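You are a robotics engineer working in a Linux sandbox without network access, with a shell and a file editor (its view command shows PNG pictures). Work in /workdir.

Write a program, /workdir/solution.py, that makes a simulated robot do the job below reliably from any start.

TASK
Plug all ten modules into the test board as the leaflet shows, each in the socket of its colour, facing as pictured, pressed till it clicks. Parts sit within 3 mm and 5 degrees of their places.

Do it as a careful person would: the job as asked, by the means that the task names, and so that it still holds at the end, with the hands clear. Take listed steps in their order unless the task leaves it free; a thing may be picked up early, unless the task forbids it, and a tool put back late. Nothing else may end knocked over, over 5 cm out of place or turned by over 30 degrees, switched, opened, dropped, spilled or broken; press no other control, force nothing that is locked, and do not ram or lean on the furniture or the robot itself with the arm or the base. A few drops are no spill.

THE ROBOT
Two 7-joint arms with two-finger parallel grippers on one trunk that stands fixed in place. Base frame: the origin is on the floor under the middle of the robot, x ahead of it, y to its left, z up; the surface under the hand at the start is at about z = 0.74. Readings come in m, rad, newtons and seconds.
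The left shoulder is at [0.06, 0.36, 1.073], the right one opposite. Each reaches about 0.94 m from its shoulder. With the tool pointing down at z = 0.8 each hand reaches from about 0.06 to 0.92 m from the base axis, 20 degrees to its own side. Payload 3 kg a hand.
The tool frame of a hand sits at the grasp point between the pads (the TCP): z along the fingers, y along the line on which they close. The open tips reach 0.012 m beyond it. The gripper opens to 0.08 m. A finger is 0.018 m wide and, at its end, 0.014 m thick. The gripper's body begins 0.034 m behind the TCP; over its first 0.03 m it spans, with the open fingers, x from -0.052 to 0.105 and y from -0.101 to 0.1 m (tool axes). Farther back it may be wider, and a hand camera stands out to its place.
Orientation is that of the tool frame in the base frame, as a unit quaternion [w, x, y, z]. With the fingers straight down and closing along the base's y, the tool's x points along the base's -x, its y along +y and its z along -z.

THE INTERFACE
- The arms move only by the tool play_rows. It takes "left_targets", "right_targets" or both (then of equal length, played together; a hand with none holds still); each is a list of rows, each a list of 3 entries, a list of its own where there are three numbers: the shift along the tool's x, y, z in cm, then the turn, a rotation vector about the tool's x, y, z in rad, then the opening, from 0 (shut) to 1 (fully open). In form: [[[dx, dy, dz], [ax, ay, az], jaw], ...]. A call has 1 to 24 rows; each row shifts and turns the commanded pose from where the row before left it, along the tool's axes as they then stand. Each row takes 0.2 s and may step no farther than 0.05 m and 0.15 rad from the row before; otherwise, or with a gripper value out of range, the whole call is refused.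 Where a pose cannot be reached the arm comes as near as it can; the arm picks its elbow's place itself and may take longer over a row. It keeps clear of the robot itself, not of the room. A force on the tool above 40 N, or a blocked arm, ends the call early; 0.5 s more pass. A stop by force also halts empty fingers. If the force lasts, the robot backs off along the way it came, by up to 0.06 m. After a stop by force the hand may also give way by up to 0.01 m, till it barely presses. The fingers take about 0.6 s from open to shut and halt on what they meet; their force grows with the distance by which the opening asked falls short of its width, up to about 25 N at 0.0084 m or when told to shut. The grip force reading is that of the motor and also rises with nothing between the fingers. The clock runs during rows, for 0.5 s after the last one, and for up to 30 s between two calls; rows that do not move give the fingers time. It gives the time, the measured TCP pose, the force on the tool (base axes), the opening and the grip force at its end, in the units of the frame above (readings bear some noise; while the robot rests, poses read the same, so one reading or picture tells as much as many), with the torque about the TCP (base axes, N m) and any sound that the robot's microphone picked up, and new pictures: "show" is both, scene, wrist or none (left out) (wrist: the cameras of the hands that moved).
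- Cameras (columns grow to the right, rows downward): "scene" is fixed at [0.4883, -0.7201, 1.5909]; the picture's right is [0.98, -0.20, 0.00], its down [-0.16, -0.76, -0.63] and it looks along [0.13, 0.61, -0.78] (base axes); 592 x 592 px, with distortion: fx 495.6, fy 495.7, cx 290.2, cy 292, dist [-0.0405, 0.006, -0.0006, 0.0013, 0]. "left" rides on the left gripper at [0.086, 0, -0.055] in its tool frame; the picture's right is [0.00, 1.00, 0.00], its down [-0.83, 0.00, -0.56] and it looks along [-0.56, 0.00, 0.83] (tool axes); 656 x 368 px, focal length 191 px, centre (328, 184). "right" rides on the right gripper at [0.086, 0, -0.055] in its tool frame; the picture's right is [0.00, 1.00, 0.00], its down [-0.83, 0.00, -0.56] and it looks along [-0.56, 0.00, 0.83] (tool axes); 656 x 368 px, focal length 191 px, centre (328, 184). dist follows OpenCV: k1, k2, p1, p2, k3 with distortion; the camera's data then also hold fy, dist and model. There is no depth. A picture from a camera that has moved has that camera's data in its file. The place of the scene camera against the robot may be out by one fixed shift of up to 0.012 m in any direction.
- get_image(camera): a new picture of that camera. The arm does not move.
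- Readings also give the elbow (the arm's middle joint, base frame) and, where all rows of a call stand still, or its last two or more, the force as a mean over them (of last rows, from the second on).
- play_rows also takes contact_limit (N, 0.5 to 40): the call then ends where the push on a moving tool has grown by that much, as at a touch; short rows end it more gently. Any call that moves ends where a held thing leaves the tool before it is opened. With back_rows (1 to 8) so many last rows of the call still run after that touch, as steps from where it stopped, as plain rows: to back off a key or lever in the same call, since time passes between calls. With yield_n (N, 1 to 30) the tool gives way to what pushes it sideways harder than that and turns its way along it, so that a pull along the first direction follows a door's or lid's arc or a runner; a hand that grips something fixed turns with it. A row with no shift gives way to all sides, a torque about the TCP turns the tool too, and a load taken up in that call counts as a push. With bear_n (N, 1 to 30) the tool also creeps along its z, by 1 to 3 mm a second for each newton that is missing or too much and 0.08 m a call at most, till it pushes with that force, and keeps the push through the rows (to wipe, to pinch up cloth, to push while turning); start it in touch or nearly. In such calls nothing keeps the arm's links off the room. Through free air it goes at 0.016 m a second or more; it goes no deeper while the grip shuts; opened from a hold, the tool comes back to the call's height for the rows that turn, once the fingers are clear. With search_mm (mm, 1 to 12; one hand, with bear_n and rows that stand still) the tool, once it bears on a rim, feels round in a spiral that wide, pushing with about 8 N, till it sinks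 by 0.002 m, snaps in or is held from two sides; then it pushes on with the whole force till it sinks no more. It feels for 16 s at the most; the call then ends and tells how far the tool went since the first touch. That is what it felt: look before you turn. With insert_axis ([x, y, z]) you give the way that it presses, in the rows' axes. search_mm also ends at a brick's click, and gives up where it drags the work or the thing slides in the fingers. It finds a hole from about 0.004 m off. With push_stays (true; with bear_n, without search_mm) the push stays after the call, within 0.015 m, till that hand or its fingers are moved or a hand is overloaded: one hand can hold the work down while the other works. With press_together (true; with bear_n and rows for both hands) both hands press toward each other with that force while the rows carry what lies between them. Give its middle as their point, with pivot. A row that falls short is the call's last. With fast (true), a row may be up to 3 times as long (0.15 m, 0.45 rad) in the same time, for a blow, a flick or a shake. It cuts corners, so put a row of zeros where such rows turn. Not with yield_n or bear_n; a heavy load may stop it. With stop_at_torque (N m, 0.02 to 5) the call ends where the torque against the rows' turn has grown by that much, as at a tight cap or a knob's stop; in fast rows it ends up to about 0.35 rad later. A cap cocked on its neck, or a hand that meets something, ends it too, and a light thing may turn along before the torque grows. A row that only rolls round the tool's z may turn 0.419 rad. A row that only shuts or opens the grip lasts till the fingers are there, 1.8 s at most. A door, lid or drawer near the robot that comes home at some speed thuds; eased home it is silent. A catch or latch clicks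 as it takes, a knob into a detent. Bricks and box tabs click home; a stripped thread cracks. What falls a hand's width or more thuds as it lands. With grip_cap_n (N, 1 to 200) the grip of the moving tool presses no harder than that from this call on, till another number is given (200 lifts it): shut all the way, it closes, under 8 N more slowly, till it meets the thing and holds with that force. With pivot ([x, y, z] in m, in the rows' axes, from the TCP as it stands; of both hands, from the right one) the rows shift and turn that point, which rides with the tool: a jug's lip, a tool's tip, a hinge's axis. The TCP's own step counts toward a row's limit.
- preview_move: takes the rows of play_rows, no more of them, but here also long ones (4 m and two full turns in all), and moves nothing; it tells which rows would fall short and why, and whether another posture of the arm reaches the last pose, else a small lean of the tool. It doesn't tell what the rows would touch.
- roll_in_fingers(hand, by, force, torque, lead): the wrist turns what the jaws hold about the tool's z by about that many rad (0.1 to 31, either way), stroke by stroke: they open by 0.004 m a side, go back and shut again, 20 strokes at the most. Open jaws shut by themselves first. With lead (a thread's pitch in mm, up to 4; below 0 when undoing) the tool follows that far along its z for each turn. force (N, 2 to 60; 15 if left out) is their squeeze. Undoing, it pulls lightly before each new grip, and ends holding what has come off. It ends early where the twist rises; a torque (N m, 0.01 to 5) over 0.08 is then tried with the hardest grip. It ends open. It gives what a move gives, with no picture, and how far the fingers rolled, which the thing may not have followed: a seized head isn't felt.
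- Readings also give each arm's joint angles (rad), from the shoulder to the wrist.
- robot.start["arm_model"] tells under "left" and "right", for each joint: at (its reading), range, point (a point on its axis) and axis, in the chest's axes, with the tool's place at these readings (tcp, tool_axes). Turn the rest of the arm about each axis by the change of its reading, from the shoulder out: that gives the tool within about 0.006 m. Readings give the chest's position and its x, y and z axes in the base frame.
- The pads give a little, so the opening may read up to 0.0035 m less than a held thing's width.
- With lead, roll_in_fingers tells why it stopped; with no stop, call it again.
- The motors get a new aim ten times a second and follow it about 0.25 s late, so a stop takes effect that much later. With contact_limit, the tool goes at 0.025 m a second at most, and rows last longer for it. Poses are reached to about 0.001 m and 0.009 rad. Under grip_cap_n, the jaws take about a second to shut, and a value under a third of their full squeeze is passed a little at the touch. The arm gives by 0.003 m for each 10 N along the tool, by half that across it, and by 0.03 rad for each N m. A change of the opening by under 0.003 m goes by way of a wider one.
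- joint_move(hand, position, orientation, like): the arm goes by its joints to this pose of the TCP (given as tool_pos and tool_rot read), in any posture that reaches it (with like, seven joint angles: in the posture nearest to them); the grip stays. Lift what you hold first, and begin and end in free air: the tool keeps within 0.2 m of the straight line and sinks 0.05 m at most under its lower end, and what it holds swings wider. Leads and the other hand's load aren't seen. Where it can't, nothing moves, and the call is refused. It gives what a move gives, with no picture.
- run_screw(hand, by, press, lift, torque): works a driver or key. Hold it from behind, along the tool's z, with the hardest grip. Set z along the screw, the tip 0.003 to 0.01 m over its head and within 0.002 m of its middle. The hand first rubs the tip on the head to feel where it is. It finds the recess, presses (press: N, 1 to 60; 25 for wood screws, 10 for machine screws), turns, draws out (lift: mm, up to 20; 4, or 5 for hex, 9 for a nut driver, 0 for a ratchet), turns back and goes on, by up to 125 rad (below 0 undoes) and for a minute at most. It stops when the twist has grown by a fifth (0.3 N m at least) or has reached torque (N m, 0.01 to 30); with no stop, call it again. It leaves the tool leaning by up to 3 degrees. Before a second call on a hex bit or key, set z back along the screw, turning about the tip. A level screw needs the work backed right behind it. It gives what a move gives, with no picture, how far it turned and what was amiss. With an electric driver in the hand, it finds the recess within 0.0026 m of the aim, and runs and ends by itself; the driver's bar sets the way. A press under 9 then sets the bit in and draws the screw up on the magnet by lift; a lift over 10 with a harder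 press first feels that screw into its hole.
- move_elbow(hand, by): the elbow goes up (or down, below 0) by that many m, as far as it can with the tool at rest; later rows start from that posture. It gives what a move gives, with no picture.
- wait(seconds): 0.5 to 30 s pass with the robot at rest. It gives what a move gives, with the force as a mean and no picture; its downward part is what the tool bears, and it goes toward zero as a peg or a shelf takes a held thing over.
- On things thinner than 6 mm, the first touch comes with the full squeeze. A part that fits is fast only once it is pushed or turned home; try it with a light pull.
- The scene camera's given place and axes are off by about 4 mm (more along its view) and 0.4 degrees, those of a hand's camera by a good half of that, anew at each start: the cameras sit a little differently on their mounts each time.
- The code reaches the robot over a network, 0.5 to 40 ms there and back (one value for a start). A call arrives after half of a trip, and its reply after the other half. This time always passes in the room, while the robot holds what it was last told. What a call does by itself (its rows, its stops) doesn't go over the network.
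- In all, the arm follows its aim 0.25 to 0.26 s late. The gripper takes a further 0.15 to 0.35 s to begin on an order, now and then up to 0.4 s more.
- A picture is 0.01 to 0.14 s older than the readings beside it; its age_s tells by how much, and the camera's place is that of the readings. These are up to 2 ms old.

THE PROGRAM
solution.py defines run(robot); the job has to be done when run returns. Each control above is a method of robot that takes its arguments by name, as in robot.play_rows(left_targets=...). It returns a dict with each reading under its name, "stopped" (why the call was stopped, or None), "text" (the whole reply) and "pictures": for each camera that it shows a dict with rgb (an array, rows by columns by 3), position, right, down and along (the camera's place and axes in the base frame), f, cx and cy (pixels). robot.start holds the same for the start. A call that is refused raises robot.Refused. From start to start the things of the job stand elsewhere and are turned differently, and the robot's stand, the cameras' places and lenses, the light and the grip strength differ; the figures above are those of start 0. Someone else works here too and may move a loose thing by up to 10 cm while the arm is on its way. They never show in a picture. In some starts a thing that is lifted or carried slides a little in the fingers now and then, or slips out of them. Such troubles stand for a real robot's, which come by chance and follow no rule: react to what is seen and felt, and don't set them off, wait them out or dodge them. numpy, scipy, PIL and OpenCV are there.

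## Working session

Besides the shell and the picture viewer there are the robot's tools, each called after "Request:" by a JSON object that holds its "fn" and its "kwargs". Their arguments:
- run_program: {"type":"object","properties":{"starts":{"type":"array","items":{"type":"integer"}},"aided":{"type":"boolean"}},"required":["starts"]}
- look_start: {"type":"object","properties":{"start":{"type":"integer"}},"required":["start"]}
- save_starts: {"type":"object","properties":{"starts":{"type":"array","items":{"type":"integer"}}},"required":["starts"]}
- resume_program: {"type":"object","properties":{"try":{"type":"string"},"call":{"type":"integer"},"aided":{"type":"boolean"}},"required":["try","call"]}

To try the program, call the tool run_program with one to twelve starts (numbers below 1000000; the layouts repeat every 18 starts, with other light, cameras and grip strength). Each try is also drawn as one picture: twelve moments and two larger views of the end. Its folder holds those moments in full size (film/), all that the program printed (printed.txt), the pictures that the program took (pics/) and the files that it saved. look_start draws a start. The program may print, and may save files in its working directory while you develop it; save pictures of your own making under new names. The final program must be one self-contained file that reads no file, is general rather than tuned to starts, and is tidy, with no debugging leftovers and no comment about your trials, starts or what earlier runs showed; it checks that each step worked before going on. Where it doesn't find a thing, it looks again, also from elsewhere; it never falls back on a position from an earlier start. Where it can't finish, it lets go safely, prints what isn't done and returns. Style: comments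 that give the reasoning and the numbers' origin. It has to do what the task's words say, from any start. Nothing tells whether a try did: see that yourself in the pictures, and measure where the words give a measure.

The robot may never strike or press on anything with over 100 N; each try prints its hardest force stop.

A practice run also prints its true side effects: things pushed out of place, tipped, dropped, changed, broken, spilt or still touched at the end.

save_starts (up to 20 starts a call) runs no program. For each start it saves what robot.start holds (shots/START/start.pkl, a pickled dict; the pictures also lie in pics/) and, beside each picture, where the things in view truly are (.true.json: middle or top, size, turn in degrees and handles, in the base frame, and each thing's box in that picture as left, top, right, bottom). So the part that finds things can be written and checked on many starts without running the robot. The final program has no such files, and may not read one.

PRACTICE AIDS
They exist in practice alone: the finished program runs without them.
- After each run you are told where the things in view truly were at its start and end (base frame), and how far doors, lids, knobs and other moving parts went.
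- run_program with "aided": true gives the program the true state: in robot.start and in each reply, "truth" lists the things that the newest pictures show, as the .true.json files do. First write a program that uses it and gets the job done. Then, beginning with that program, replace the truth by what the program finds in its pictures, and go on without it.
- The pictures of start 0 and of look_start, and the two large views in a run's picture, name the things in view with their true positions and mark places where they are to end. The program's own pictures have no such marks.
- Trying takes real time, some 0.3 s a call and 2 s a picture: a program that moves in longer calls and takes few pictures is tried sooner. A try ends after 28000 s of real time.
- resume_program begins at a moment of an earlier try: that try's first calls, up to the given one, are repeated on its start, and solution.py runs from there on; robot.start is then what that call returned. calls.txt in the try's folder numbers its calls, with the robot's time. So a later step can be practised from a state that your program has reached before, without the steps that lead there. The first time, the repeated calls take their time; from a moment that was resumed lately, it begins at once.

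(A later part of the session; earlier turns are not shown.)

```bash
cd /workdir; cat dev/hooks.py; cat dev/L; cat dev/jl.py; cat dev/x_flip.py; cat src/b_models.py
```

```text
# ---- development hooks (not part of the final program)
import pickle as _pk, time as _tm, traceback as _tb, sys as _sys
_CAP=[2700]; _LOG=[]; _PICS=[]; _T=[None]; _TR=[]; _t0=_tm.time()
def _say(*a):
    open('log.txt','a').write(f'[{_T[0]:6.1f}] '+' '.join(str(x) for x in a)+'\n')
_print=print
def print(*a):
    _say('##',*a)
    if 'module plugged' not in a[0]: _print(f'[{_T[0]:.0f}]',a[0].replace('setback: the ','').replace(' module',''))
def _r(a,n=1): return np.round(np.asarray(a,float),n).tolist()
def _err(A,B):
    e=inverse(A)@B; return _r(e[:3,3]*1e3),_r(np.degrees(turn_vector(e[:3,:3])))
def _true(kind,T):
    best=None
    for t in _TR:
        if t['name'].split()[0]==kind.name and max(t['size'])<0.05:
            c=carry(T,np.array([[0,0,t['size'][2]/2]]))[0]-t['centre']
            if best is None or np.linalg.norm(c)<np.linalg.norm(best[0]): best=(c,t)
    if best is None: return 'notruth'
    c,t=best; tilt=np.degrees(np.arccos(np.clip(T[2,2],-1,1)))
    return f"TRUE d{_r(c*1e3)} yaw{np.degrees(near_angle(np.arctan2(T[1,0],T[0,0])-t['yaw']*DEG,0)):.0f} tilt{tilt:.0f}/{t.get('tilt')}"
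class _Robot:
    def __init__(s,r): s.r=r; s.start=r.start; s.Refused=r.Refused; _T[0]=r.start['t']; s.n=0
    def __getattr__(s,name):
        def call(**k):
            s.n+=1
            if _T[0]>_CAP[0]: _CAP[0]=1e9; raise Stuck('dev time cap')
            try: out=getattr(s.r,name)(**k)
            except s.Refused as e: _say('REFUSED',name,e); raise
            _T[0]=out.get('t',_T[0])
            if out.get('truth') is not None and name=='get_image':
                t=out['truth']; _TR[:]=t['things'] if isinstance(t,dict) else t
            if name=='play_rows':
                side='left' if 'left_targets' in k else 'right'; opt={a:b for a,b in k.items() if not a.endswith('targets')}
                extra=[l for l in out['text'].split('\n') if l.startswith(('heard','stopped','the ','stops'))]
                _say(f'  c{s.n} {side[0]} {len(k[side+"_targets"])}r',{a:b for a,b in opt.items() if a!='insert_axis'} or '',out[side+'_tool_pos'],'F',out[side+'_contact_force'],'w',out[side+'_gripper_width'],*(e[:110] for e in extra))
                el=out[side+'_elbow']
                if abs(el[1])>0.6 or el[2]<1.0: _say('ELBOW',el)
            elif name=='preview_move':
                if 'every row is in reach' not in out['text']: _say('  preview:',out['text'][:260].replace('\n',' | '))
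            elif name=='joint_move': _say(f'  c{s.n} joint_move',out['stopped'])
            return out
        return call
def _wrap(cls,name,before=None,after=None):
    f=getattr(cls,name)
    def g(*a,**k):
        if before: before(*a,**k)
        out=f(*a,**k)
        if after: after(out,*a,**k)
        return out
    setattr(cls,name,g)
def _look(v,h):
    v.id=len(_PICS); _PICS.append(dict(side=h.side,f=v.focal,centre=v.centre,told=v.told,width=v.width,truth=list(_TR),t=_T[0])); _say(f'  pic {v.id}')
_wrap(Hand,'look',after=_look)
def _state(job): return dict(mods=[(m.kind.name,m.pose,m.socket) for m in job.bench.modules],fix=[T for _,T in job.bench.fixtures],leaf=job.bench.leaflet,hands={h.side:(h.mount,h.offset,h.balance) for h in job.hands})
_JOB=[None]
def _rec(tag,m,T,**k): _LOG.append(dict(tag=tag,kind=m.kind.name,pics=[s.view.id for s in m.sights],T=T,state=_state(_JOB[0]),t=_T[0],**k))
def _bel(out,m,T):
    _rec('believes',m,T,out=out); _say('believes',out,m.kind.name,_r(T[:3,3],3),'up',_r(T[2,:3],2),int(m.score(T[None],True)[0]),_r(m.colours(T)),_r(edge_support(m.sights,m.kind.shape,T),2))
_wrap(Matcher,'believes',after=_bel)
def _conf(out,m,T):
    seen=fit_edges(m.sights,m.kind.shape,T,FREE); mid=carry(np.array([T,seen]),m.kind.middle[None])[:,0]
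    _rec('confirms',m,T,out=out); _say('confirms',out,m.kind.name,'off',[_r(np.linalg.norm(np.diff(s.view.project(mid),axis=0))) for s in m.sights],_r(m.colours(seen)),_r(edge_support(m.sights,m.kind.shape,seen),2),_true(m.kind,T))
_wrap(Matcher,'confirms',after=_conf)
def _inhand(tag,h):
    v=h.look(); T=h.pose@inverse(h.grip); _LOG.append(dict(tag=tag,kind=h.load.kind.name,pics=[v.id],T=T,grip=h.grip,state=_state(_JOB[0]),t=_T[0])); _say(tag,h.load.kind.name,_true(h.load.kind,T))
_wrap(Job,'pick',after=lambda o,j,p:_inhand('lifted',p.hand))
_wrap(Job,'bring',after=lambda o,j,h,*a:_inhand('inhand',h))
def _plugged(o,j,h,so):
    h.look(); m=[m for m in j.bench.modules if m.socket==so][0]; _say('seated',m.kind.name,_true(m.kind,m.pose))
_wrap(Job,'plug',after=_plugged)
_wrap(Job,'press_home',before=lambda j,m:_say('PRESS',m.kind.name,_true(m.kind,m.pose)),after=lambda o,j,m:([h.look() for h in j.out],_say('pressed',m.kind.name,_true(m.kind,m.pose))))
_sits=sits
def sits(S,kind,seat):
    out=_sits(S,kind,seat); seen=fit_edges(S,kind.shape,seat,FREE,(4,3,2,1.5))
    _LOG.append(dict(tag='sits',kind=kind.name,pics=[s.view.id for s in S],T=seat,state=_state(_JOB[0]),t=_T[0],out=out)); _say('sits',out,kind.name,_err(seat,seen),_r(edge_support(S,kind.shape,seen),2),_true(kind,seat)); return out
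_wrap(Matcher,'facing',after=lambda out,m,T:(_rec('facing',m,out[0],out=out[1]),_say('facing',m.kind.name,out[1],len(m.sights),_true(m.kind,out[0]))))
_wrap(Job,'pick',before=lambda j,p:_say('PICK',p.module.kind.name,p.hand.side,f'cost {p.cost:.1f} axis {int(abs(p.grip[1,1])>.5)} pitch {lean_angle(p.grip)/DEG:.0f} lean {lean_angle(p.module.pose@p.grip)/DEG:.0f}',_r(p.grip[:3,3]*1e3),'open',p.opening,'socket',p.socket,'goal',_r((p.module.pose@p.grip)[:3,3],4)))
_wrap(Job,'bring',after=lambda out,j,h,*a:_say('brought',_r(out[:3,3],4),'up',_r(out[2,:3],2),'tcp goal',_r((out@h.grip)[:3,3],4),f'lean {lean_angle(out@h.grip)/DEG:.0f}'))
for _n in ('survey','put_down','inspect','recover','park'): _wrap(Job,_n,before=lambda j,*a,_n=_n,**k:(_n!='park' or [h for h in j.out if h is not k.get('but')]) and _say(_n.upper()))
_wrap(Job,'follow_lead',before=lambda j,s:_say('LEAD',_r(s,3)))
_wrap(Job,'recognise',before=lambda j,v,s,*k:_say('RECOGNISE',_r(s,3)))
_wrap(Job,'__init__',after=lambda o,j,r:_JOB.__setitem__(0,j))
_wrap(Bench,'shows',after=lambda o,b,v:b.fixtures and _say('shows',o,[_r(edge_support([Sight(x) for x in v],*f),2) for f in b.fixtures],'board',_r(b.board[:3,3],4),[_r(h.offset*1e3) for h in _JOB[0].hands]))
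_run=run
def run(robot):
    r=_Robot(robot)
    try: _run(r)
    except Exception: _print(_tb.format_exc()[-1200:])
    _print(f'end t={_T[0]:.0f} calls {r.n} pics {len(_PICS)} real {_tm.time()-_t0:.0f} cpu {_tm.process_time():.0f}')
    _pk.dump(dict(log=_LOG,pics=_PICS,state=_state(_JOB[0]),ground=_JOB[0].bench.ground.astype(np.float16),region=_JOB[0].bench.region,start={k:v for k,v in robot.start.items() if k!='pictures'}),open('job.pkl','wb'))
#!/bin/sh
# L run from to [all]
if [ -n "$4" ]; then cat /workdir/runs/$1/log.txt; else grep -v "^\[ *[0-9.]*\]   \(c[0-9]\|pic\)" /workdir/runs/$1/log.txt | grep -v "PARK\|RECOGNISE"; fi | cut -c1-${W:-210} | awk -F'[][]' -v a=$2 -v b=$3 '$2>=a && $2<=b'
from env import *
class FH:
    def __init__(s,side): s.side=side
def job(run):
    f=glob.glob(f'/workdir/runs/{run}/job.pkl')[0]; J=pickle.load(open(f,'rb')); J['files']=[x for x in sorted(glob.glob(f'/workdir/runs/{run}/pics/*.png'),key=lambda x:int(x.split('/')[-1].split('_')[0])) if '/000_' not in x]; J['H']={k:FH(k) for k in('left','right')}
    for k,h in J['H'].items(): h.mount,h.offset,h.balance=J['state']['hands'][k]
    return J
def view(J,i):
    p=J['pics'][i]; v=View.__new__(View); v.hand=J['H'][p['side']]; v.rgb=np.array(Image.open(J['files'][i]).convert('RGB')); v.focal=p['f']; v.centre=p['centre']; v.told=p['told']; v.width=p['width']; v.id=i; v.truth=p['truth']; return v
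def bench(J,st=None):
    st=st or J['state']; b=Bench(); b.board=st['fix'][0]; b.leaflet=st['leaf']; b.fixtures=list(zip([BOARD]+HOLDERS,st['fix'])); b.ground=np.float32(J['ground']); b.region=J['region']
    for n,T,so in st['mods']: m=Module(K[n],T,True); m.socket=so; b.modules.append(m)
    for k,h in J['H'].items(): h.mount,h.offset,h.balance=st['hands'][k]
    return b
def oddsim(o): return cv2.applyColorMap(np.uint8((o+3)/6*255),cv2.COLORMAP_JET)[...,::-1]
_pn=Job.plug_next; _FL=[0]
def _plug_next(j,kind):
    if kind.name=='yellow' and not _FL[0] and int(j.hands[0].robot.start['left_tool_pos'][0]*1e4)%2:
        _FL[0]=1
        for m in j.bench.loose(kind): m.pose=m.pose@QUARTERS[2]; m.sure=False; print('DEV flipped yellow',_true(kind,m.pose))
    return _pn(j,kind)
Job.plug_next=_plug_next

# -------------------------------------------------------------------- models
# Sizes are in mm, measured by fitting edges to hand camera pictures. A module's frame lies in
# the middle of its pin's foot, and when it is plugged its axes are the board's: x to the
# right, y away from the robot. Pins and sockets are trapezoids with the wide side in front.

def wire_loop():
    """The red loop on the power plug: five bends of a wire 4 mm thick."""
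    bends = [(25, 0)] + [(29.6, a) for a in np.radians([0, 45, 90, 135, 180])] + [(25, np.pi)]
    u = np.radians(np.arange(22.5, 360, 45))
    radius = 4.5 + 2 * np.cos(u)
    rings = [np.stack([radius * np.cos(a), 2 * np.sin(u), z + radius * np.sin(a)], 1)
             for z, a in bends]
    return [Solid("red", np.vstack(pair)) for pair in zip(rings, rings[1:])]


class Kind:
    """A kind of module: its looks, the part that can be gripped and its sockets."""

    def __init__(self, name, pin, body, sockets, housing, solids):
        self.name, self.pin, self.sockets, self.housing = name, pin, sockets, housing
        self.shape = Shape([trapezoid("pin", *pin, (0, 9))] + solids)
        self.hull = self.shape.corners[ConvexHull(self.shape.corners).vertices]
        self.paints = sorted({solid.paint for solid in self.shape.solids})
        width, depth, bottom, top = body
        self.body = np.array([[-width / 2, -depth / 2, bottom], [width / 2, depth / 2, top]]) * MM
        self.middle = self.body.mean(0)


# In the leaflet's order. The features stand where the leaflet has them.
KINDS = [
    Kind("blue", (22, 18, 5), (30, 12, 9, 36), [(-80, 42), (-40, 42), (40, 42), (80, 42)],
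         (27.7, 12.3),
         [box("black", 30, 12, (9, 11)), box("black", 30, (1, 2.6), (11, 36)),
          box("blue", 28, (-6, 1), (13, 35))]
         + [box("black", (x - 2.8, x + 2.8), (2.6, 5), (z - 3.5, z + 3.5))
            for x in (-9, 0, 9) for z in (19, 29)]),
    Kind("black", (9, 6, 6), (13.2, 13.2, 12, 36), [(0, 42)], (15.4, 13.6),
         [box("black", 16, 14, (9, 12)), disc("black", 0, 0, 6.6, (12, 35.5)),
          disc("white", 0, 0, 5.2, (35.5, 36)), box("stripe", 3.6, (-6.7, -6), (14, 34))]),
    Kind("teal", (27, 23.5, 8), (36, 36, 9, 28), [(0, -22.3)], (33.7, 14.1),
         [box("teal", 36, 36, (9, 28), 1.5), box("white", 6.3, (-6.4, 1.6), (28, 28.2)),
          prism("white", [(-8, 1.6), (8, 1.6), (0, 12)], (28, 28.2))]
         + [disc("black", x, y, 1.8, (28, 28.2), 8) for x in (-13.2, 13.2) for y in (-13.2, 13.2)]),
    Kind("beige", (14, 10, 7), (26, 26, 9, 22), [(-68, -3.6)], (19.9, 13.3),
         [box("metal", 26, 26, (9, 16)), box("beige", 24, 24, (16, 22), 0.7),
          box("white", 17, 17, (22, 22.1)), disc("metal", 0, -2.6, 1.3, (22.1, 22.5), 8)]),
    Kind("purple", (18, 14.5, 6.8), (32, 22, 9, 24), [(68, -3.7)], (24.4, 13.7),
         [box("purple", 32, 22, (9, 20)), disc("gold", 11.3, 0, 3, (20, 24))]
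         + [box("purple", (-16, 6), (y - 0.8, y + 0.8), (20, 24)) for y in np.linspace(-10, 10, 7)]),
    Kind("white", (17, 13.5, 4.8), (28, 14, 9, 24), [(-68, -46.3)], (24, 11),
         [box("white", 28, 14, (9, 24), 1), disc("gold", 9.5, 0, 2.4, (24, 26.5), 6),
          disc("black", 9.5, 0, 1.5, (26.5, 37), 8)]),
    Kind("yellow", (14.5, 11, 8), (21, 12, 9, 25), [(68, -46.3)], (21.2, 14.6),
         [box("yellow", 21, 12, (9, 25), 1)] + wire_loop()),
]

SEAT, RIM = 16.3 * MM, 24.6 * MM  # over the table: a plugged module's foot, a socket's rim


def board_shape():
    solids = [box("steel", 243, 163.4, (0, 5.8)), box("green", 200, 136, (14.4, 16))]
    for kind in KINDS:
        (w, d), (front, back, depth) = kind.housing, kind.pin
        for x, y in kind.sockets:
            solids += [box(kind.name, (x - w / 2, x + w / 2), (y - d / 2, y + d / 2), (16, 24.6)),
                       trapezoid("hole", front + 0.5, back + 0.4, depth + 0.4, (24.6, 24.7), x, y)]
    return Shape(solids, 2 * MM)


def holder_shape(size, pockets):
    solids = [box("grey", *size, (0, 6))]
    for x, y, w, d in pockets:
        solids += [box(paint, (x - w / 2 + wall, x + w / 2 - wall), (y - d / 2 + wall, y + d / 2 - wall), zs)
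                   for paint, wall, zs in (("pocket", 0, (6, 16)), ("hole", 3, (16, 16.1)))]
    return Shape(solids, 2 * MM)


BOARD = board_shape()
HOLDERS = [  # the larger one first, since the smaller one would also fit on it
    holder_shape((180, 250), [(-50, 75, 21.5, 14.5), (45, 95, 13.5, 16.5), (-50, -5, 24.5, 12.5),
                              (45, 5, 15.5, 34.5), (-50, -85, 14.5, 25.5), (45, -85, 22, 15.5)]),
    holder_shape((175, 180), [(-42.5, 45, 29.5, 12.5), (42.5, 45, 12.5, 29.5),
                              (-42.5, -45, 12.5, 29.5), (42.5, -45, 29.5, 12.5)]),
]
# The leaflet leans back by 30 degrees; its frame lies under the middle of its lower edge.
LEAFLET = Shape([Solid("paper", [(x, y, z) for x in (-210, 210)
                                 for y, z in ((0, 0), (0, 5), (150, 265), (193, 0))])], 5 * MM)


# The hand camera in the tool's frame; its axes are the picture's right, down and along.
LENS = pose((0.086, 0, -0.055), turn(-34 * DEG * Y) @ turn(90 * DEG * Z))


@functools.lru_cache(None)
def hand_shape(inner, outer):
    """The hand with its fingers anywhere between two openings (mm), in the tool's frame."""
    solids = [Solid("hand", [(x, y, z) for y in (-101, 101)
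                             for x, z in ((-32, -34), (32, -34), (-52, -42), (-52, -90), (45, -90))]),
              Solid("hand", [(x, y, z) for y in (-25, 25)
                             for x, z in ((30, -40), (70, -46), (99, -51), (106, -64), (30, -100))]),
              disc("hand", 0, 0, 62, (-260, -90), 8)]
    for side in (-1, 1):
        near, far = side * inner / 2, side * (outer / 2 + 14.5)
        solids += [Solid("hand", [(s * x, y, z) for s in (-1, 1) for y in (near, far)
                                  for x, z in ((6.5, 12.3), (9.2, 9), (9.2, -6))]),
                   Solid("hand", [(s * x, y, z) for s in (-1, 1) for x, y, z in (
                       (9.5, near + side * 9, -4), (9.5, far, -4),
                       (13, near + side * 9, -34), (13, far + side * 18, -34))])]
    return Shape(solids, 3 * MM)
```

```bash
cd /workdir; cat src/a_geometry.py | head -150
```

```text
import collections
import contextlib
import functools
import itertools

import cv2
import numpy as np
from scipy import ndimage
from scipy.spatial import ConvexHull
from scipy.spatial.transform import Rotation

MM = 1e-3
DEG = np.pi / 180
X, Y, Z = np.eye(3)
TABLE = 0.740  # height of the mat, as felt with the finger tips


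# ------------------------------------------------------------------ geometry

def turn(vector):
    """Rotation matrix (or matrices) of a rotation vector."""
    return Rotation.from_rotvec(vector).as_matrix()


def turn_vector(matrix):
    return Rotation.from_matrix(matrix).as_rotvec()


def unit(v):
    return v / np.maximum(np.linalg.norm(v, axis=-1, keepdims=True), 1e-12)


def pose(position=(0, 0, 0), rotation=np.eye(3)):
    """A 4 x 4 pose; broadcasts over leading axes."""
    position, rotation = np.asarray(position, float), np.asarray(rotation)
    T = np.zeros(np.broadcast_shapes(position.shape[:-1], rotation.shape[:-2]) + (4, 4))
    T[..., :3, :3], T[..., :3, 3], T[..., 3, 3] = rotation, position, 1
    return T


def inverse(T):
    return np.linalg.inv(T)


def carry(T, points):
    """The points (n x 3) moved by the pose or poses T."""
    return points @ np.swapaxes(T[..., :3, :3], -1, -2) + T[..., None, :3, 3]


def spread(n):
    """n directions spread evenly over the sphere (Fibonacci spiral)."""
    z = 1 - (2 * np.arange(n) + 1) / n
    a = np.arange(n) * np.pi * (3 - 5 ** 0.5)
    return np.stack([np.sqrt(1 - z * z) * np.cos(a), np.sqrt(1 - z * z) * np.sin(a), z], 1)


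class Solid:
    """A convex piece of one paint, given by its corners in mm."""

    def __init__(self, paint, corners):
        self.paint = paint
        hull = ConvexHull(np.asarray(corners, float) * MM)
        self.corners = hull.points[hull.vertices]
        self.triangles, self.facing = hull.points[hull.simplices], hull.equations[:, :3]
        _, first = np.unique(np.round(self.facing, 4) + 0.0, axis=0, return_index=True)
        self.planes = hull.equations[first]
        self.edges = [(*np.delete(self.triangles[i], k, 0), self.facing[i], self.facing[j])
                      for i, around in enumerate(hull.neighbors) for k, j in enumerate(around)
                      if i < j and self.facing[i] @ self.facing[j] < 0.9999]


def box(paint, xs, ys, zs, bevel=0.0):
    """A box; a single number for a side means that length, centred on zero."""
    spans = np.array([(-s / 2, s / 2) if np.isscalar(s) else s for s in (xs, ys, zs)], float)
    middle, half = spans.mean(1), np.ptp(spans, axis=1) / 2
    return Solid(paint, [middle + np.array(sign) * (half - bevel * (1 - axis))
                         for sign in itertools.product((-1, 1), repeat=3) for axis in np.eye(3)])


def prism(paint, outline, zs):
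    return Solid(paint, [(x, y, z) for x, y in outline for z in zs])


def disc(paint, x, y, radius, zs, sides=12):
    a = (np.arange(sides) + 0.5) * 2 * np.pi / sides
    return prism(paint, zip(x + radius * np.cos(a), y + radius * np.sin(a)), zs)


def trapezoid(paint, front, back, depth, zs, x=0.0, y=0.0):
    return prism(paint, [(x + s * w / 2, y + d / 2) for s in (-1, 1)
                         for w, d in ((front, -depth), (back, depth))], zs)


class Shape:
    """Solids that move together, with points sampled along their edges."""

    def __init__(self, solids, step=1.0 * MM):
        self.solids = solids
        self.corners = np.vstack([s.corners for s in solids])
        self.planes = np.vstack([s.planes for s in solids]).astype(np.float32)
        self.first = np.cumsum([0] + [len(s.planes) for s in solids[:-1]])
        rows = []
        for k, solid in enumerate(solids):
            for a, b, left, right in solid.edges:
                length = np.linalg.norm(b - a)
                n = int(length / step + 0.7)
                rows += [(*(a + (b - a) * (i + 0.5) / n), *(b - a) / length, *left, *right, k)
                         for i in range(n)]
        rows = np.array(rows)
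        # An edge buried in, or running on flush into, a solid of the same paint shows nothing.
        paints = np.array([s.paint for s in solids])
        owner = rows[:, 12].astype(int)
        twins = (paints[owner, None] == paints) & (owner[:, None] != np.arange(len(solids)))
        rows = rows[~(twins & (self.gaps(rows[:, :3]) < 0.01 * MM)).any(1)]
        self.points, self.tangents, self.left, self.right = np.split(rows[:, :12], 4, axis=1)
        self.owner = rows[:, 12].astype(int)
        self.sharp = (self.left * self.right).sum(1) < 0.45

    def gaps(self, points):
        """About how far each point lies outside each solid (below zero: inside)."""
        heights = points.astype(np.float32) @ self.planes[:, :3].T + self.planes[:, 3]
        return np.maximum.reduceat(heights, self.first, axis=-1)

    def entries(self, starts, rays, shrink=0.0):
        """Where, in ray lengths, each ray enters each solid; infinite where it misses."""
        heights = starts.astype(np.float32) @ self.planes[:, :3].T + (self.planes[:, 3] + shrink)
        slopes = rays.astype(np.float32) @ self.planes[:, :3].T
        slopes[slopes == 0] = 1e-12
        t = -heights / slopes
        enter = np.maximum.reduceat(np.where(slopes < 0, t, 0), self.first, axis=-1)
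        leave = np.minimum.reduceat(np.where(slopes > 0, t, np.inf), self.first, axis=-1)
        return np.where(enter < leave, enter, np.inf)

    def hides(self, points, eye):
        """Whether the shape stands between each point and the eye."""
        return self.entries(points, eye - points, 0.02 * MM).min(-1) < 1

    def outline(self, eye):
        """Indices of the edge points that show from the eye: rims and sharp creases."""
        sight = eye - self.points
        left, right = (sight * self.left).sum(1) > 0, (sight * self.right).sum(1) > 0
        index = np.nonzero((left != right) | (left & self.sharp))[0]
        return index[~self.hides(self.points[index], eye)]

## Ctx 3
Pulling on a latched module lifts it ~1 mm each time; modules latch tilted if inserted tilted -> press_home with shut tips. Yellow has ribs on both faces (only the pin tells facing). Hand offsets (~1.3 mm between hands) are real.
```

```bash
cd /workdir; W=260 dev/L 014_start180 1540 1700 all | head -90
```

```text
[1540.0]   c818 r 6r {'contact_limit': 3.0} [0.6665, -0.0234, 0.7999] F [0.0, -1.3, 0.1] w 0.027 stops so far: 2
[1541.5]   c819 r 5r {'contact_limit': 3.0} [0.6656, -0.0228, 0.8] F [0.0, 0.1, -0.2] w 0.027 stops so far: 2
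[1541.5]   pic 162
[1541.5] inhand white TRUE d[-0.7, 0.6, -0.1] yaw-0 tilt0/0
[1541.5] brought [0.6637, -0.0224, 0.7563] up [0.0, 0.0, 1.0] tcp goal [0.6657, -0.0224, 0.7823] lean 0
[1543.2]   c821 r 5r {'contact_limit': 3.0} [0.6667, -0.0224, 0.7911] F [1.2, -1.0, -0.3] w 0.027 stops so far: 2
[1544.8]   c822 r 5r {'contact_limit': 3.0} [0.6657, -0.0223, 0.792] F [-0.5, -0.2, 0.0] w 0.027 stops so far: 2
[1546.3]   c823 r 5r {'contact_limit': 3.0} [0.6662, -0.0232, 0.7914] F [0.1, 0.0, 0.1] w 0.027 stops so far: 2
[1549.9]   c824 r 8r {'bear_n': 25, 'search_mm': 4} [0.6657, -0.0221, 0.7817] F [-0.2, -1.3, 0.4] w 0.027 the right tool went since the first touch: [-0.0001, 0.0003, -0.0059] heard: snap stops so far: 2 stopped in row 8 (right hand): it sank and bears again, 
[1551.4]   c825 r 3r  [0.6657, -0.022, 0.7806] F [0.2, 0.0, -0.1] w 0.0329 stops so far: 2
[1554.2]   c826 r 6r {'contact_limit': 6} [0.666, -0.022, 0.8162] F [0.7, 0.2, 0.4] w 0.0329 stops so far: 2
[1554.2] ## white module plugged
[1554.2]   pic 163
[1554.2] seated white TRUE d[-0.3, -0.4, -0.2] yaw0 tilt0/0
[1554.2] PICK yellow right cost 0.9 axis 1 pitch 0 lean 0 [0.0, 0.0, 26.0] open 28 socket (68, -46.3) goal [0.4196, 0.0602, 0.766]
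[1558.9]   c830 r 17r  [0.4205, 0.0604, 0.8223] F [-0.3, 0.6, 0.1] w 0.0283 stops so far: 2
[1561.2]   c831 r 5r {'contact_limit': 3.0} [0.4193, 0.0599, 0.7981] F [0.0, 0.2, 1.0] w 0.0283 stops so far: 2
[1562.8]   c832 r 5r {'contact_limit': 3.0} [0.4203, 0.0595, 0.7972] F [0.1, 0.2, 0.1] w 0.0283 stops so far: 2
[1564.3]   c833 r 5r {'contact_limit': 3.0} [0.4194, 0.0596, 0.7982] F [-0.4, 0.1, 0.7] w 0.0283 stops so far: 2
[1565.8]   c834 r 5r {'contact_limit': 3.0} [0.4198, 0.0597, 0.7983] F [0.0, 0.3, -0.5] w 0.0283 stops so far: 2
[1565.8]   pic 164
[1565.8] confirms True yellow off [0.5] [2.4] 0.77 TRUE d[-0.4, -0.8, 0.0] yaw0 tilt0/0
[1568.6]   c836 r 6r {'contact_limit': 3.0} [0.4203, 0.0596, 0.7651] F [-1.2, 0.0, -0.1] w 0.0283 stops so far: 2
[1570.2]   c837 r 3r  [0.4203, 0.0596, 0.765] F [0.5, 0.4, -0.7] w 0.011 stops so far: 2
[1572.0]   c838 r 5r {'contact_limit': 6} [0.4203, 0.0592, 0.7774] F [0.1, -0.1, -0.1] w 0.011 stops so far: 2
[1572.0]   pic 165
[1572.0] lifted yellow TRUE d[-1.1, -0.4, -1.1] yaw0 tilt0/1
[1576.7]   c841 r 20r  [0.664, -0.1585, 0.8353] F [0.0, -0.4, 0.3] w 0.011 stops so far: 2
[1579.4]   c842 r 6r {'contact_limit': 3.0} [0.6647, -0.1592, 0.7999] F [0.7, -0.3, -1.1] w 0.011 stops so far: 2
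[1581.0]   c843 r 5r {'contact_limit': 3.0} [0.6639, -0.1589, 0.7999] F [-0.2, 0.2, -0.5] w 0.011 stops so far: 2
[1581.0]   pic 166
[1581.0] inhand yellow TRUE d[-0.5, -0.5, -0.6] yaw0 tilt0/1
[1581.0] brought [0.6638, -0.1584, 0.7563] up [0.0, 0.0, 1.0] tcp goal [0.6638, -0.1584, 0.7823] lean 0
[1582.7]   c845 r 5r {'contact_limit': 3.0} [0.6636, -0.1587, 0.792] F [0.7, -0.5, -0.4] w 0.011 stops so far: 2
[1584.2]   c846 r 5r {'contact_limit': 3.0} [0.6647, -0.1588, 0.792] F [-0.2, -0.1, 0.5] w 0.011 stops so far: 2
[1585.8]   c847 r 5r {'contact_limit': 3.0} [0.6643, -0.1588, 0.7915] F [0.4, 0.8, 1.1] w 0.011 stops so far: 2
[1590.7]   c848 r 8r {'bear_n': 25, 'search_mm': 4} [0.6633, -0.1594, 0.7849] F [-1.8, 0.6, -1.1] w 0.011 the right tool went since the first touch: [-0.0007, -0.0005, -0.0027] stops so far: 2 stopped in row 8 (right hand): it sank and bears again, or is held 
[1591.8]   c849 r 5r {'contact_limit': 6} [0.6632, -0.1593, 0.7872] F [-2.3, -1.1, 4.8] w 0.011 stops so far: 2 stopped in row 2 (right hand): the force on the tool changed by as much as was asked; the commanded pose now l
[1593.8]   c850 r 3r  [0.6632, -0.1593, 0.7872] F [0.3, -0.2, -0.1] w 0.017 stops so far: 2
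[1596.5]   c851 r 6r {'contact_limit': 6} [0.6632, -0.1594, 0.8196] F [-1.0, 0.0, 1.1] w 0.017 stops so far: 2
[1596.5] PRESS yellow TRUE d[-0.2, -0.4, -18.7] yaw0 tilt0/1
[1598.8]   c853 r 6r  [0.6639, -0.1583, 0.8227] F [0.6, 0.4, 0.2] w 0.0002 stops so far: 2
[1600.6]   c854 r 5r {'contact_limit': 3.0} [0.6645, -0.1591, 0.8118] F [-0.2, -0.4, 0.0] w 0.0002 stops so far: 2
[1601.8]   c855 r 5r {'contact_limit': 3.0} [0.6645, -0.1592, 0.8094] F [0.4, -0.5, 0.4] w 0.0002 stops so far: 2 stopped in row 2 (right hand): the force on the tool changed by as much as was asked; the commanded pose now l
[1603.9]   c856 r 8r {'bear_n': 25} [0.6691, -0.1589, 0.8061] F [0.0, -3.1, 24.6] w 0.0002 stops so far: 2
[1605.5]   c857 r 5r {'contact_limit': 6} [0.6668, -0.1583, 0.8061] F [-0.6, 0.6, 15.4] w 0.0002 stops so far: 2
[1608.1]   c858 r 3r  [0.6666, -0.158, 0.8066] F [0.0, -0.2, 0.0] w 0.08 stops so far: 2
[1608.1]   pic 167
[1608.1] pressed yellow TRUE d[-0.2, 2.6, -2.7] yaw0 tilt0/14
[1608.1] ## yellow module plugged
[1608.1]   pic 168
[1608.1] seated yellow TRUE d[-0.2, 2.6, -2.7] yaw0 tilt0/14
[1608.1] INSPECT
[1610.9]   c862 r 10r  [0.7089, -0.0489, 0.8228] F [-0.4, -0.6, 0.1] w 0.08 stops so far: 2
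[1610.9]   pic 169
[1616.3]   c865 r 24r  [0.7124, -0.0166, 0.8313] F [0.1, -0.5, -0.1] w 0.08 stops so far: 2
[1616.3]   pic 170
[1621.8]   c868 r 24r  [0.7077, -0.0015, 0.8304] F [-0.9, 0.8, -1.3] w 0.08 stops so far: 2
[1625.8]   c869 r 17r  [0.7044, 0.005, 0.831] F [-0.5, -0.5, 1.2] w 0.08 stops so far: 2
[1625.8]   pic 171
[1628.5]   c872 r 10r  [0.7179, -0.144, 0.8301] F [-0.1, 0.7, 0.5] w 0.08 stops so far: 2
[1628.5]   pic 172
[1634.0]   c875 r 24r  [0.6909, -0.1269, 0.8305] F [-0.2, -0.3, -0.1] w 0.08 stops so far: 2
[1634.0]   pic 173
[1638.8]   c878 r 21r  [0.7708, -0.1073, 0.8295] F [-0.1, -1.1, -0.2] w 0.08 stops so far: 2
[1638.8]   pic 174
[1638.8] sits True blue ([-0.5, 0.5, -0.1], [-1.2, 0.7, 0.3]) 0.5 TRUE d[-0.9, -0.4, -0.7] yaw0 tilt0/0
[1638.8] sits True blue ([-0.2, 0.6, 0.0], [-1.2, -0.1, -0.0]) 0.46 TRUE d[-0.9, -0.4, -0.7] yaw0 tilt0/0
[1638.8] sits True blue ([-0.3, 0.2, 0.3], [-1.2, 0.3, 1.1]) 0.45 TRUE d[-1.0, -0.4, -0.7] yaw0 tilt0/0
[1638.8] sits True blue ([0.5, 0.7, 0.1], [-0.7, -0.3, -0.4]) 0.51 TRUE d[-1.0, -0.4, -0.7] yaw0 tilt0/0
[1638.8] sits True black ([0.4, 0.9, 0.5], [0.0, -0.1, -0.7]) 0.47 TRUE d[-1.0, -0.4, -0.7] yaw1 tilt0/0
[1638.8] sits True teal ([-0.3, 0.2, 0.4], [-1.4, 0.4, -0.0]) 0.62 TRUE d[-0.3, -0.4, -0.7] yaw0 tilt0/1
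[1638.8] sits True beige ([-0.7, 0.3, 0.3], [-0.1, 1.5, 0.6]) 0.47 TRUE d[-0.6, -0.4, -0.7] yaw-1 tilt0/0
[1638.8] sits True purple ([-0.1, 0.4, 0.3], [-0.3, -0.0, -0.2]) 0.69 TRUE d[-0.6, -0.4, -0.7] yaw0 tilt0/0
[1638.8] sits True white ([-0.2, -0.8, -0.4], [-1.8, 0.0, -0.3]) 0.57 TRUE d[-0.3, -0.4, -0.2] yaw0 tilt0/0
[1638.8] sits False yellow ([2.3, 1.0, 0.7], [2.2, -2.4, -1.2]) 0.27 TRUE d[-0.2, 2.6, -2.7] yaw0 tilt0/14
[1638.8] PRESS yellow TRUE d[-0.2, 2.6, -2.7] yaw0 tilt0/14
[1646.5]   c881 r 24r  [0.6682, -0.1572, 0.8227] F [-1.3, -0.2, -0.6] w 0.0 stops so far: 2
[1648.3]   c882 r 6r  [0.6642, -0.1594, 0.8224] F [0.1, 0.9, -0.2] w 0.0 stops so far: 2
[1650.0]   c883 r 5r {'contact_limit': 3.0} [0.6636, -0.159, 0.8117] F [-0.5, -0.1, 0.3] w 0.0 stops so far: 2
[1651.6]   c884 r 5r {'contact_limit': 3.0} [0.6645, -0.1593, 0.812] F [0.7, 0.0, 0.0] w 0.0 stops so far: 2
[1653.1]   c885 r 5r {'contact_limit': 3.0} [0.665, -0.1581, 0.8118] F [-0.4, 1.0, 0.0] w 0.0 stops so far: 2
[1654.7]   c886 r 5r {'contact_limit': 3.0} [0.6636, -0.1591, 0.812] F [0.1, -0.1, -1.1] w 0.0 stops so far: 2
[1656.0]   c887 r 5r {'contact_limit': 3.0} [0.664, -0.159, 0.8065] F [0.1, -0.1, -0.2] w 0.0 stops so far: 2 stopped in row 3 (right hand): the force on the tool changed by as much as was asked; the commanded pose now l
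[1658.2]   c888 r 8r {'bear_n': 25} [0.6675, -0.1569, 0.8054] F [0.1, 1.3, 25.0] w 0.0 stops so far: 2
[1659.8]   c889 r 5r {'contact_limit': 6} [0.6654, -0.1571, 0.8057] F [-0.3, 2.0, 13.1] w 0.0 stops so far: 2
[1662.4]   c890 r 3r  [0.6653, -0.157, 0.8061] F [0.5, -0.1, 0.0] w 0.0802 stops so far: 2
[1662.4]   pic 175
[1662.4] pressed yellow TRUE d[-1.2, 1.6, -1.7] yaw1 tilt0/9
[1662.4] ## all ten modules are plugged
```

```bash
cd /workdir; grep -n "PICK yellow" runs/014*/log.txt | cut -c1-220; W=260 dev/L 014_start192 900 1030 all | head -90
```

```text
runs/014_start180/log.txt:313:[ 670.1] PICK yellow right cost 9.0 axis 1 pitch 100 lean 10 [8.0, -0.0, 16.0] open 28 socket None goal [0.8181, -0.1637, 0.7588]
runs/014_start180/log.txt:443:[ 905.2] PICK yellow left cost 8.8 axis 1 pitch 90 lean 1 [8.0, 0.0, 16.0] open 28 socket None goal [0.4204, -0.0023, 0.7586]
runs/014_start180/log.txt:534:[1067.2] PICK yellow left cost 5.7 axis 1 pitch 60 lean 30 [12.0, 0.0, 30.0] open 28 socket None goal [0.4201, 0.013, 0.7629]
runs/014_start180/log.txt:849:[1554.2] PICK yellow right cost 0.9 axis 1 pitch 0 lean 0 [0.0, 0.0, 26.0] open 28 socket (68, -46.3) goal [0.4196, 0.0602, 0.766]
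runs/014_start186/log.txt:567:[ 995.5] PICK yellow right cost 0.8 axis 1 pitch 0 lean 0 [0.0, 0.0, 26.0] open 28 socket (68, -46.3) goal [0.5298, 0.006, 0.766]
runs/014_start186/log.txt:645:[1138.0] PICK yellow right cost 0.9 axis 1 pitch 0 lean 0 [0.0, 0.0, 26.0] open 28 socket (68, -46.3) goal [0.5002, -0.0006, 0.766]
runs/014_start188/log.txt:503:[ 879.3] PICK yellow right cost 1.5 axis 0 pitch 5 lean 5 [-0.0, -2.0, 26.0] open 37 socket (68, -46.3) goal [0.7397, -0.1164, 0.772]
runs/014_start192/log.txt:494:[ 891.5] PICK yellow right cost 0.9 axis 1 pitch 0 lean 0 [0.0, 0.0, 26.0] open 28 socket (68, -46.3) goal [0.495, -0.2978, 0.766]
runs/014_start194/log.txt:548:[ 960.9] PICK yellow right cost 2.7 axis 0 pitch 10 lean 10 [0.0, 4.0, 26.0] open 37 socket (68, -46.3) goal [0.8462, -0.1068, 0.766]
runs/014_start196/log.txt:808:[1456.6] PICK yellow left cost 0.9 axis 1 pitch 0 lean 0 [0.0, 0.0, 26.0] open 28 socket (68, -46.3) goal [0.5135, -0.0479, 0.766]
runs/014_start196/log.txt:876:[1581.9] PICK yellow left cost 0.9 axis 1 pitch 0 lean 0 [0.0, 0.0, 26.0] open 28 socket (68, -46.3) goal [0.5018, 0.0002, 0.766]
runs/014_start197/log.txt:447:[ 776.6] PICK yellow right cost 1.4 axis 1 pitch 0 lean 0 [0.0, 0.0, 26.0] open 28 socket (68, -46.3) goal [0.4387, -0.0453, 0.766]
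[ 902.7]   c481 r 24r  [0.4961, -0.2965, 0.8247] F [0.6, -0.1, -0.6] w 0.0279
[ 903.6]   c482 r 2r  [0.4961, -0.2966, 0.8246] F [-0.2, 0.6, -0.4] w 0.0279
[ 906.0]   c483 r 6r {'contact_limit': 3.0} [0.4951, -0.2978, 0.7971] F [-0.3, 0.2, -0.1] w 0.0279
[ 907.5]   c484 r 5r {'contact_limit': 3.0} [0.494, -0.2978, 0.7982] F [-0.8, -0.1, 0.0] w 0.0279
[ 909.0]   c485 r 5r {'contact_limit': 3.0} [0.4951, -0.2988, 0.7981] F [0.0, 1.0, -1.1] w 0.0279
[ 910.6]   c486 r 5r {'contact_limit': 3.0} [0.4949, -0.2978, 0.7982] F [0.3, -0.5, 0.4] w 0.0279
[ 910.6]   pic 90
[ 910.6] confirms True yellow off [0.9] [2.4] 0.74 TRUE d[-0.0, 0.2, 0.0] yaw-0 tilt0/0
[ 913.3]   c488 r 6r {'contact_limit': 3.0} [0.4945, -0.2999, 0.7638] F [-0.7, 0.3, 0.4] w 0.0279
[ 914.8]   c489 r 5r {'contact_limit': 3.0} [0.4947, -0.2979, 0.7656] F [-0.1, -0.1, 0.5] w 0.0279
[ 916.3]   c490 r 3r  [0.4947, -0.2979, 0.7656] F [-0.4, 0.4, 0.1] w 0.0112
[ 918.1]   c491 r 5r {'contact_limit': 6} [0.4952, -0.2974, 0.7777] F [-0.6, -0.8, 0.4] w 0.0112
[ 918.1]   pic 91
[ 918.1] lifted yellow TRUE d[0.5, 0.1, 0.0] yaw-0 tilt0/0
[ 923.6]   c494 r 24r  [0.5882, -0.1446, 0.8356] F [0.6, -0.1, 0.5] w 0.0112
[ 926.3]   c495 r 11r  [0.6115, -0.108, 0.836] F [0.0, -0.9, 0.4] w 0.0112
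[ 929.0]   c496 r 6r {'contact_limit': 3.0} [0.614, -0.1074, 0.8005] F [-0.5, -0.8, -0.3] w 0.0112
[ 930.6]   c497 r 5r {'contact_limit': 3.0} [0.6141, -0.1084, 0.8007] F [0.5, 0.3, -0.5] w 0.0112
[ 932.1]   c498 r 5r {'contact_limit': 3.0} [0.613, -0.1091, 0.7993] F [0.2, 0.2, 0.5] w 0.0112
[ 933.6]   c499 r 5r {'contact_limit': 3.0} [0.613, -0.1092, 0.8009] F [1.1, 0.3, 0.1] w 0.0112
[ 933.6]   pic 92
[ 933.6] inhand yellow TRUE d[0.3, 0.3, 0.2] yaw-0 tilt0/0
[ 933.6] brought [0.6138, -0.1082, 0.7563] up [0.0, 0.0, 1.0] tcp goal [0.6138, -0.1082, 0.7823] lean 0
[ 935.3]   c501 r 5r {'contact_limit': 3.0} [0.613, -0.1084, 0.7911] F [-0.2, -0.2, -1.0] w 0.0112
[ 936.9]   c502 r 5r {'contact_limit': 3.0} [0.6141, -0.109, 0.7921] F [-0.8, 0.8, 0.4] w 0.0112
[ 938.4]   c503 r 5r {'contact_limit': 3.0} [0.614, -0.1099, 0.7926] F [0.0, 0.5, -0.3] w 0.0112
[ 939.9]   c504 r 5r {'contact_limit': 3.0} [0.6139, -0.1087, 0.7912] F [-0.2, -0.3, -0.7] w 0.0112
[ 949.0]   c505 r 8r {'bear_n': 25, 'search_mm': 4} [0.6134, -0.1081, 0.7861] F [-0.5, 0.2, 1.2] w 0.0112 the right tool went since the first touch: [-0.0005, 0.0005, -0.0026] stopped in row 8 (right hand): it sank and bears again, or is held from two sides; t
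[ 950.1]   c506 r 5r {'contact_limit': 6} [0.6133, -0.1079, 0.7883] F [-2.5, -1.0, 4.7] w 0.0112 stopped in row 2 (right hand): the force on the tool changed by as much as was asked; the commanded pose now l
[ 951.9]   c507 r 3r  [0.6133, -0.1079, 0.7883] F [-0.1, 0.2, -0.2] w 0.0173
[ 954.6]   c508 r 6r {'contact_limit': 6} [0.6141, -0.1086, 0.8211] F [-0.1, -0.3, 0.1] w 0.0173
[ 954.6] PRESS yellow TRUE d[0.8, 0.8, -18.7] yaw-0 tilt0/0
[ 960.2]   c510 r 23r  [0.6132, -0.107, 0.8222] F [-0.4, -0.8, 0.0] w 0.0001
[ 962.0]   c511 r 5r {'contact_limit': 3.0} [0.6138, -0.1089, 0.8108] F [0.5, -0.3, -0.3] w 0.0001
[ 963.5]   c512 r 5r {'contact_limit': 3.0} [0.6128, -0.1089, 0.8128] F [-0.2, 0.7, 0.4] w 0.0001
[ 965.0]   c513 r 5r {'contact_limit': 3.0} [0.6136, -0.1084, 0.8116] F [0.3, 0.6, -0.7] w 0.0001
[ 966.2]   c514 r 5r {'contact_limit': 3.0} [0.6143, -0.1086, 0.8099] F [0.9, -0.4, 0.3] w 0.0001 stopped in row 2 (right hand): the force on the tool changed by as much as was asked; the commanded pose now l
[ 968.3]   c515 r 8r {'bear_n': 25} [0.6174, -0.1067, 0.8042] F [-1.5, -0.7, 24.4] w 0.0001 heard: snap
[ 970.0]   c516 r 5r {'contact_limit': 6} [0.6152, -0.1071, 0.8043] F [-0.1, 0.3, 9.3] w 0.0001
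[ 972.3]   c517 r 3r  [0.6152, -0.107, 0.8046] F [0.8, 0.2, -0.6] w 0.0802
[ 972.3]   pic 93
[ 972.3] pressed yellow TRUE d[-0.2, -0.2, -0.7] yaw-0 tilt0/3
[ 972.3] ## yellow module plugged
[ 972.3]   pic 94
[ 972.3] seated yellow TRUE d[-0.2, -0.2, -0.7] yaw-0 tilt0/3
[ 972.3] INSPECT
[ 975.2]   c521 r 11r  [0.6524, 0.0047, 0.8242] F [-0.9, -0.5, 0.1] w 0.0802
[ 975.2]   pic 95
[ 980.7]   c524 r 24r  [0.6783, 0.0521, 0.8313] F [-0.1, -0.1, 0.0] w 0.0802
[ 981.8]   c525 r 3r  [0.6783, 0.0521, 0.8314] F [0.0, -0.2, 0.5] w 0.0802
[ 981.8]   pic 96
[ 985.0]   c528 r 13r  [0.5782, 0.0806, 0.8299] F [-0.5, -0.3, -0.1] w 0.0802
[ 985.0]   pic 97
[ 988.1]   c531 r 12r  [0.6584, -0.1152, 0.8305] F [-0.1, 0.2, -1.1] w 0.0802
[ 988.1]   pic 98
[ 993.5]   c534 r 24r  [0.6485, -0.074, 0.8306] F [0.1, 0.3, 0.0] w 0.0802
[ 995.8]   c535 r 9r  [0.6474, -0.0678, 0.8318] F [-0.4, -0.2, -0.3] w 0.0802
[ 995.8]   pic 99
[ 999.6]   c538 r 16r  [0.7197, -0.0597, 0.8311] F [0.2, -0.6, 0.4] w 0.0802
[ 999.6]   pic 100
[ 999.6] sits True blue ([-0.4, 0.8, 0.5], [0.5, 0.3, -0.4]) 0.56 TRUE d[-0.9, -0.2, -0.7] yaw1 tilt0/1
[ 999.6] sits True blue ([0.1, 0.5, 0.2], [-0.4, -0.1, -0.8]) 0.52 TRUE d[-0.9, 0.8, -0.7] yaw1 tilt0/1
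[ 999.6] sits True blue ([0.2, 0.2, -0.0], [-0.9, -1.0, 1.0]) 0.47 TRUE d[-0.9, -0.2, -0.7] yaw-0 tilt0/0
[ 999.6] sits True blue ([-0.3, 0.6, 0.3], [-0.9, 0.1, -0.6]) 0.51 TRUE d[-0.9, -0.2, -0.7] yaw-0 tilt0/0
[ 999.6] sits True black ([-0.2, 0.8, 0.8], [0.7, -0.3, -0.3]) 0.52 TRUE d[-0.9, -0.2, -0.7] yaw-0 tilt0/0
[ 999.6] sits True teal ([-0.4, 0.1, 0.2], [0.1, 0.5, 0.4]) 0.62 TRUE d[-0.2, -0.2, -0.7] yaw-0 tilt0/0
[ 999.6] sits True beige ([-0.3, 0.4, 0.4], [0.5, 0.9, 0.1]) 0.55 TRUE d[-0.5, -0.2, -0.7] yaw-0 tilt0/0
[ 999.6] sits True purple ([-0.2, 0.0, -0.5], [-0.2, 0.1, -0.1]) 0.56 TRUE d[-0.6, -0.2, -0.7] yaw-0 tilt0/1
[ 999.6] sits True white ([-0.3, -0.3, -0.5], [-0.9, -0.7, -0.1]) 0.59 TRUE d[-0.2, -0.2, -0.2] yaw-0 tilt0/0
[ 999.6] sits False yellow ([0.1, 0.0, 0.3], [-1.4, -2.7, -0.5]) 0.56 TRUE d[-0.2, -0.2, -0.7] yaw-0 tilt0/3
[ 999.6] PRESS yellow TRUE d[-0.2, -0.2, -0.7] yaw-0 tilt0/3
[1004.8]   c541 r 13r  [0.6144, -0.108, 0.8203] F [0.4, -0.5, 0.7] w 0.0001
[1006.4]   c542 r 5r {'contact_limit': 3.0} [0.6134, -0.1087, 0.8121] F [-0.4, 0.0, 0.0] w 0.0001
[1007.8]   c543 r 5r {'contact_limit': 3.0} [0.6129, -0.1074, 0.8046] F [0.1, -0.8, -0.1] w 0.0001 stopped in row 3 (right hand): the force on the tool changed by as much as was asked; the commanded pose now l
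[1010.0]   c544 r 8r {'bear_n': 25} [0.6154, -0.1082, 0.8038] F [-3.2, -4.6, 26.2] w 0.0001
[1011.6]   c545 r 5r {'contact_limit': 6} [0.6146, -0.1079, 0.8043] F [0.4, -2.1, 8.7] w 0.0001
[1014.2]   c546 r 3r  [0.6146, -0.1082, 0.8046] F [0.1, -0.3, -0.7] w 0.08
[1014.2]   pic 101
[1014.2] pressed yellow TRUE d[-1.2, -0.2, -0.7] yaw-0 tilt0/5
[1014.2] ## all ten modules are plugged
[1014.2] PARK
[1019.2]   c549 r 22r  [0.3999, -0.4193, 1.0377] F [-0.1, 0.8, -0.2] w 0.08
[1020.9]   c550 joint_move None
```

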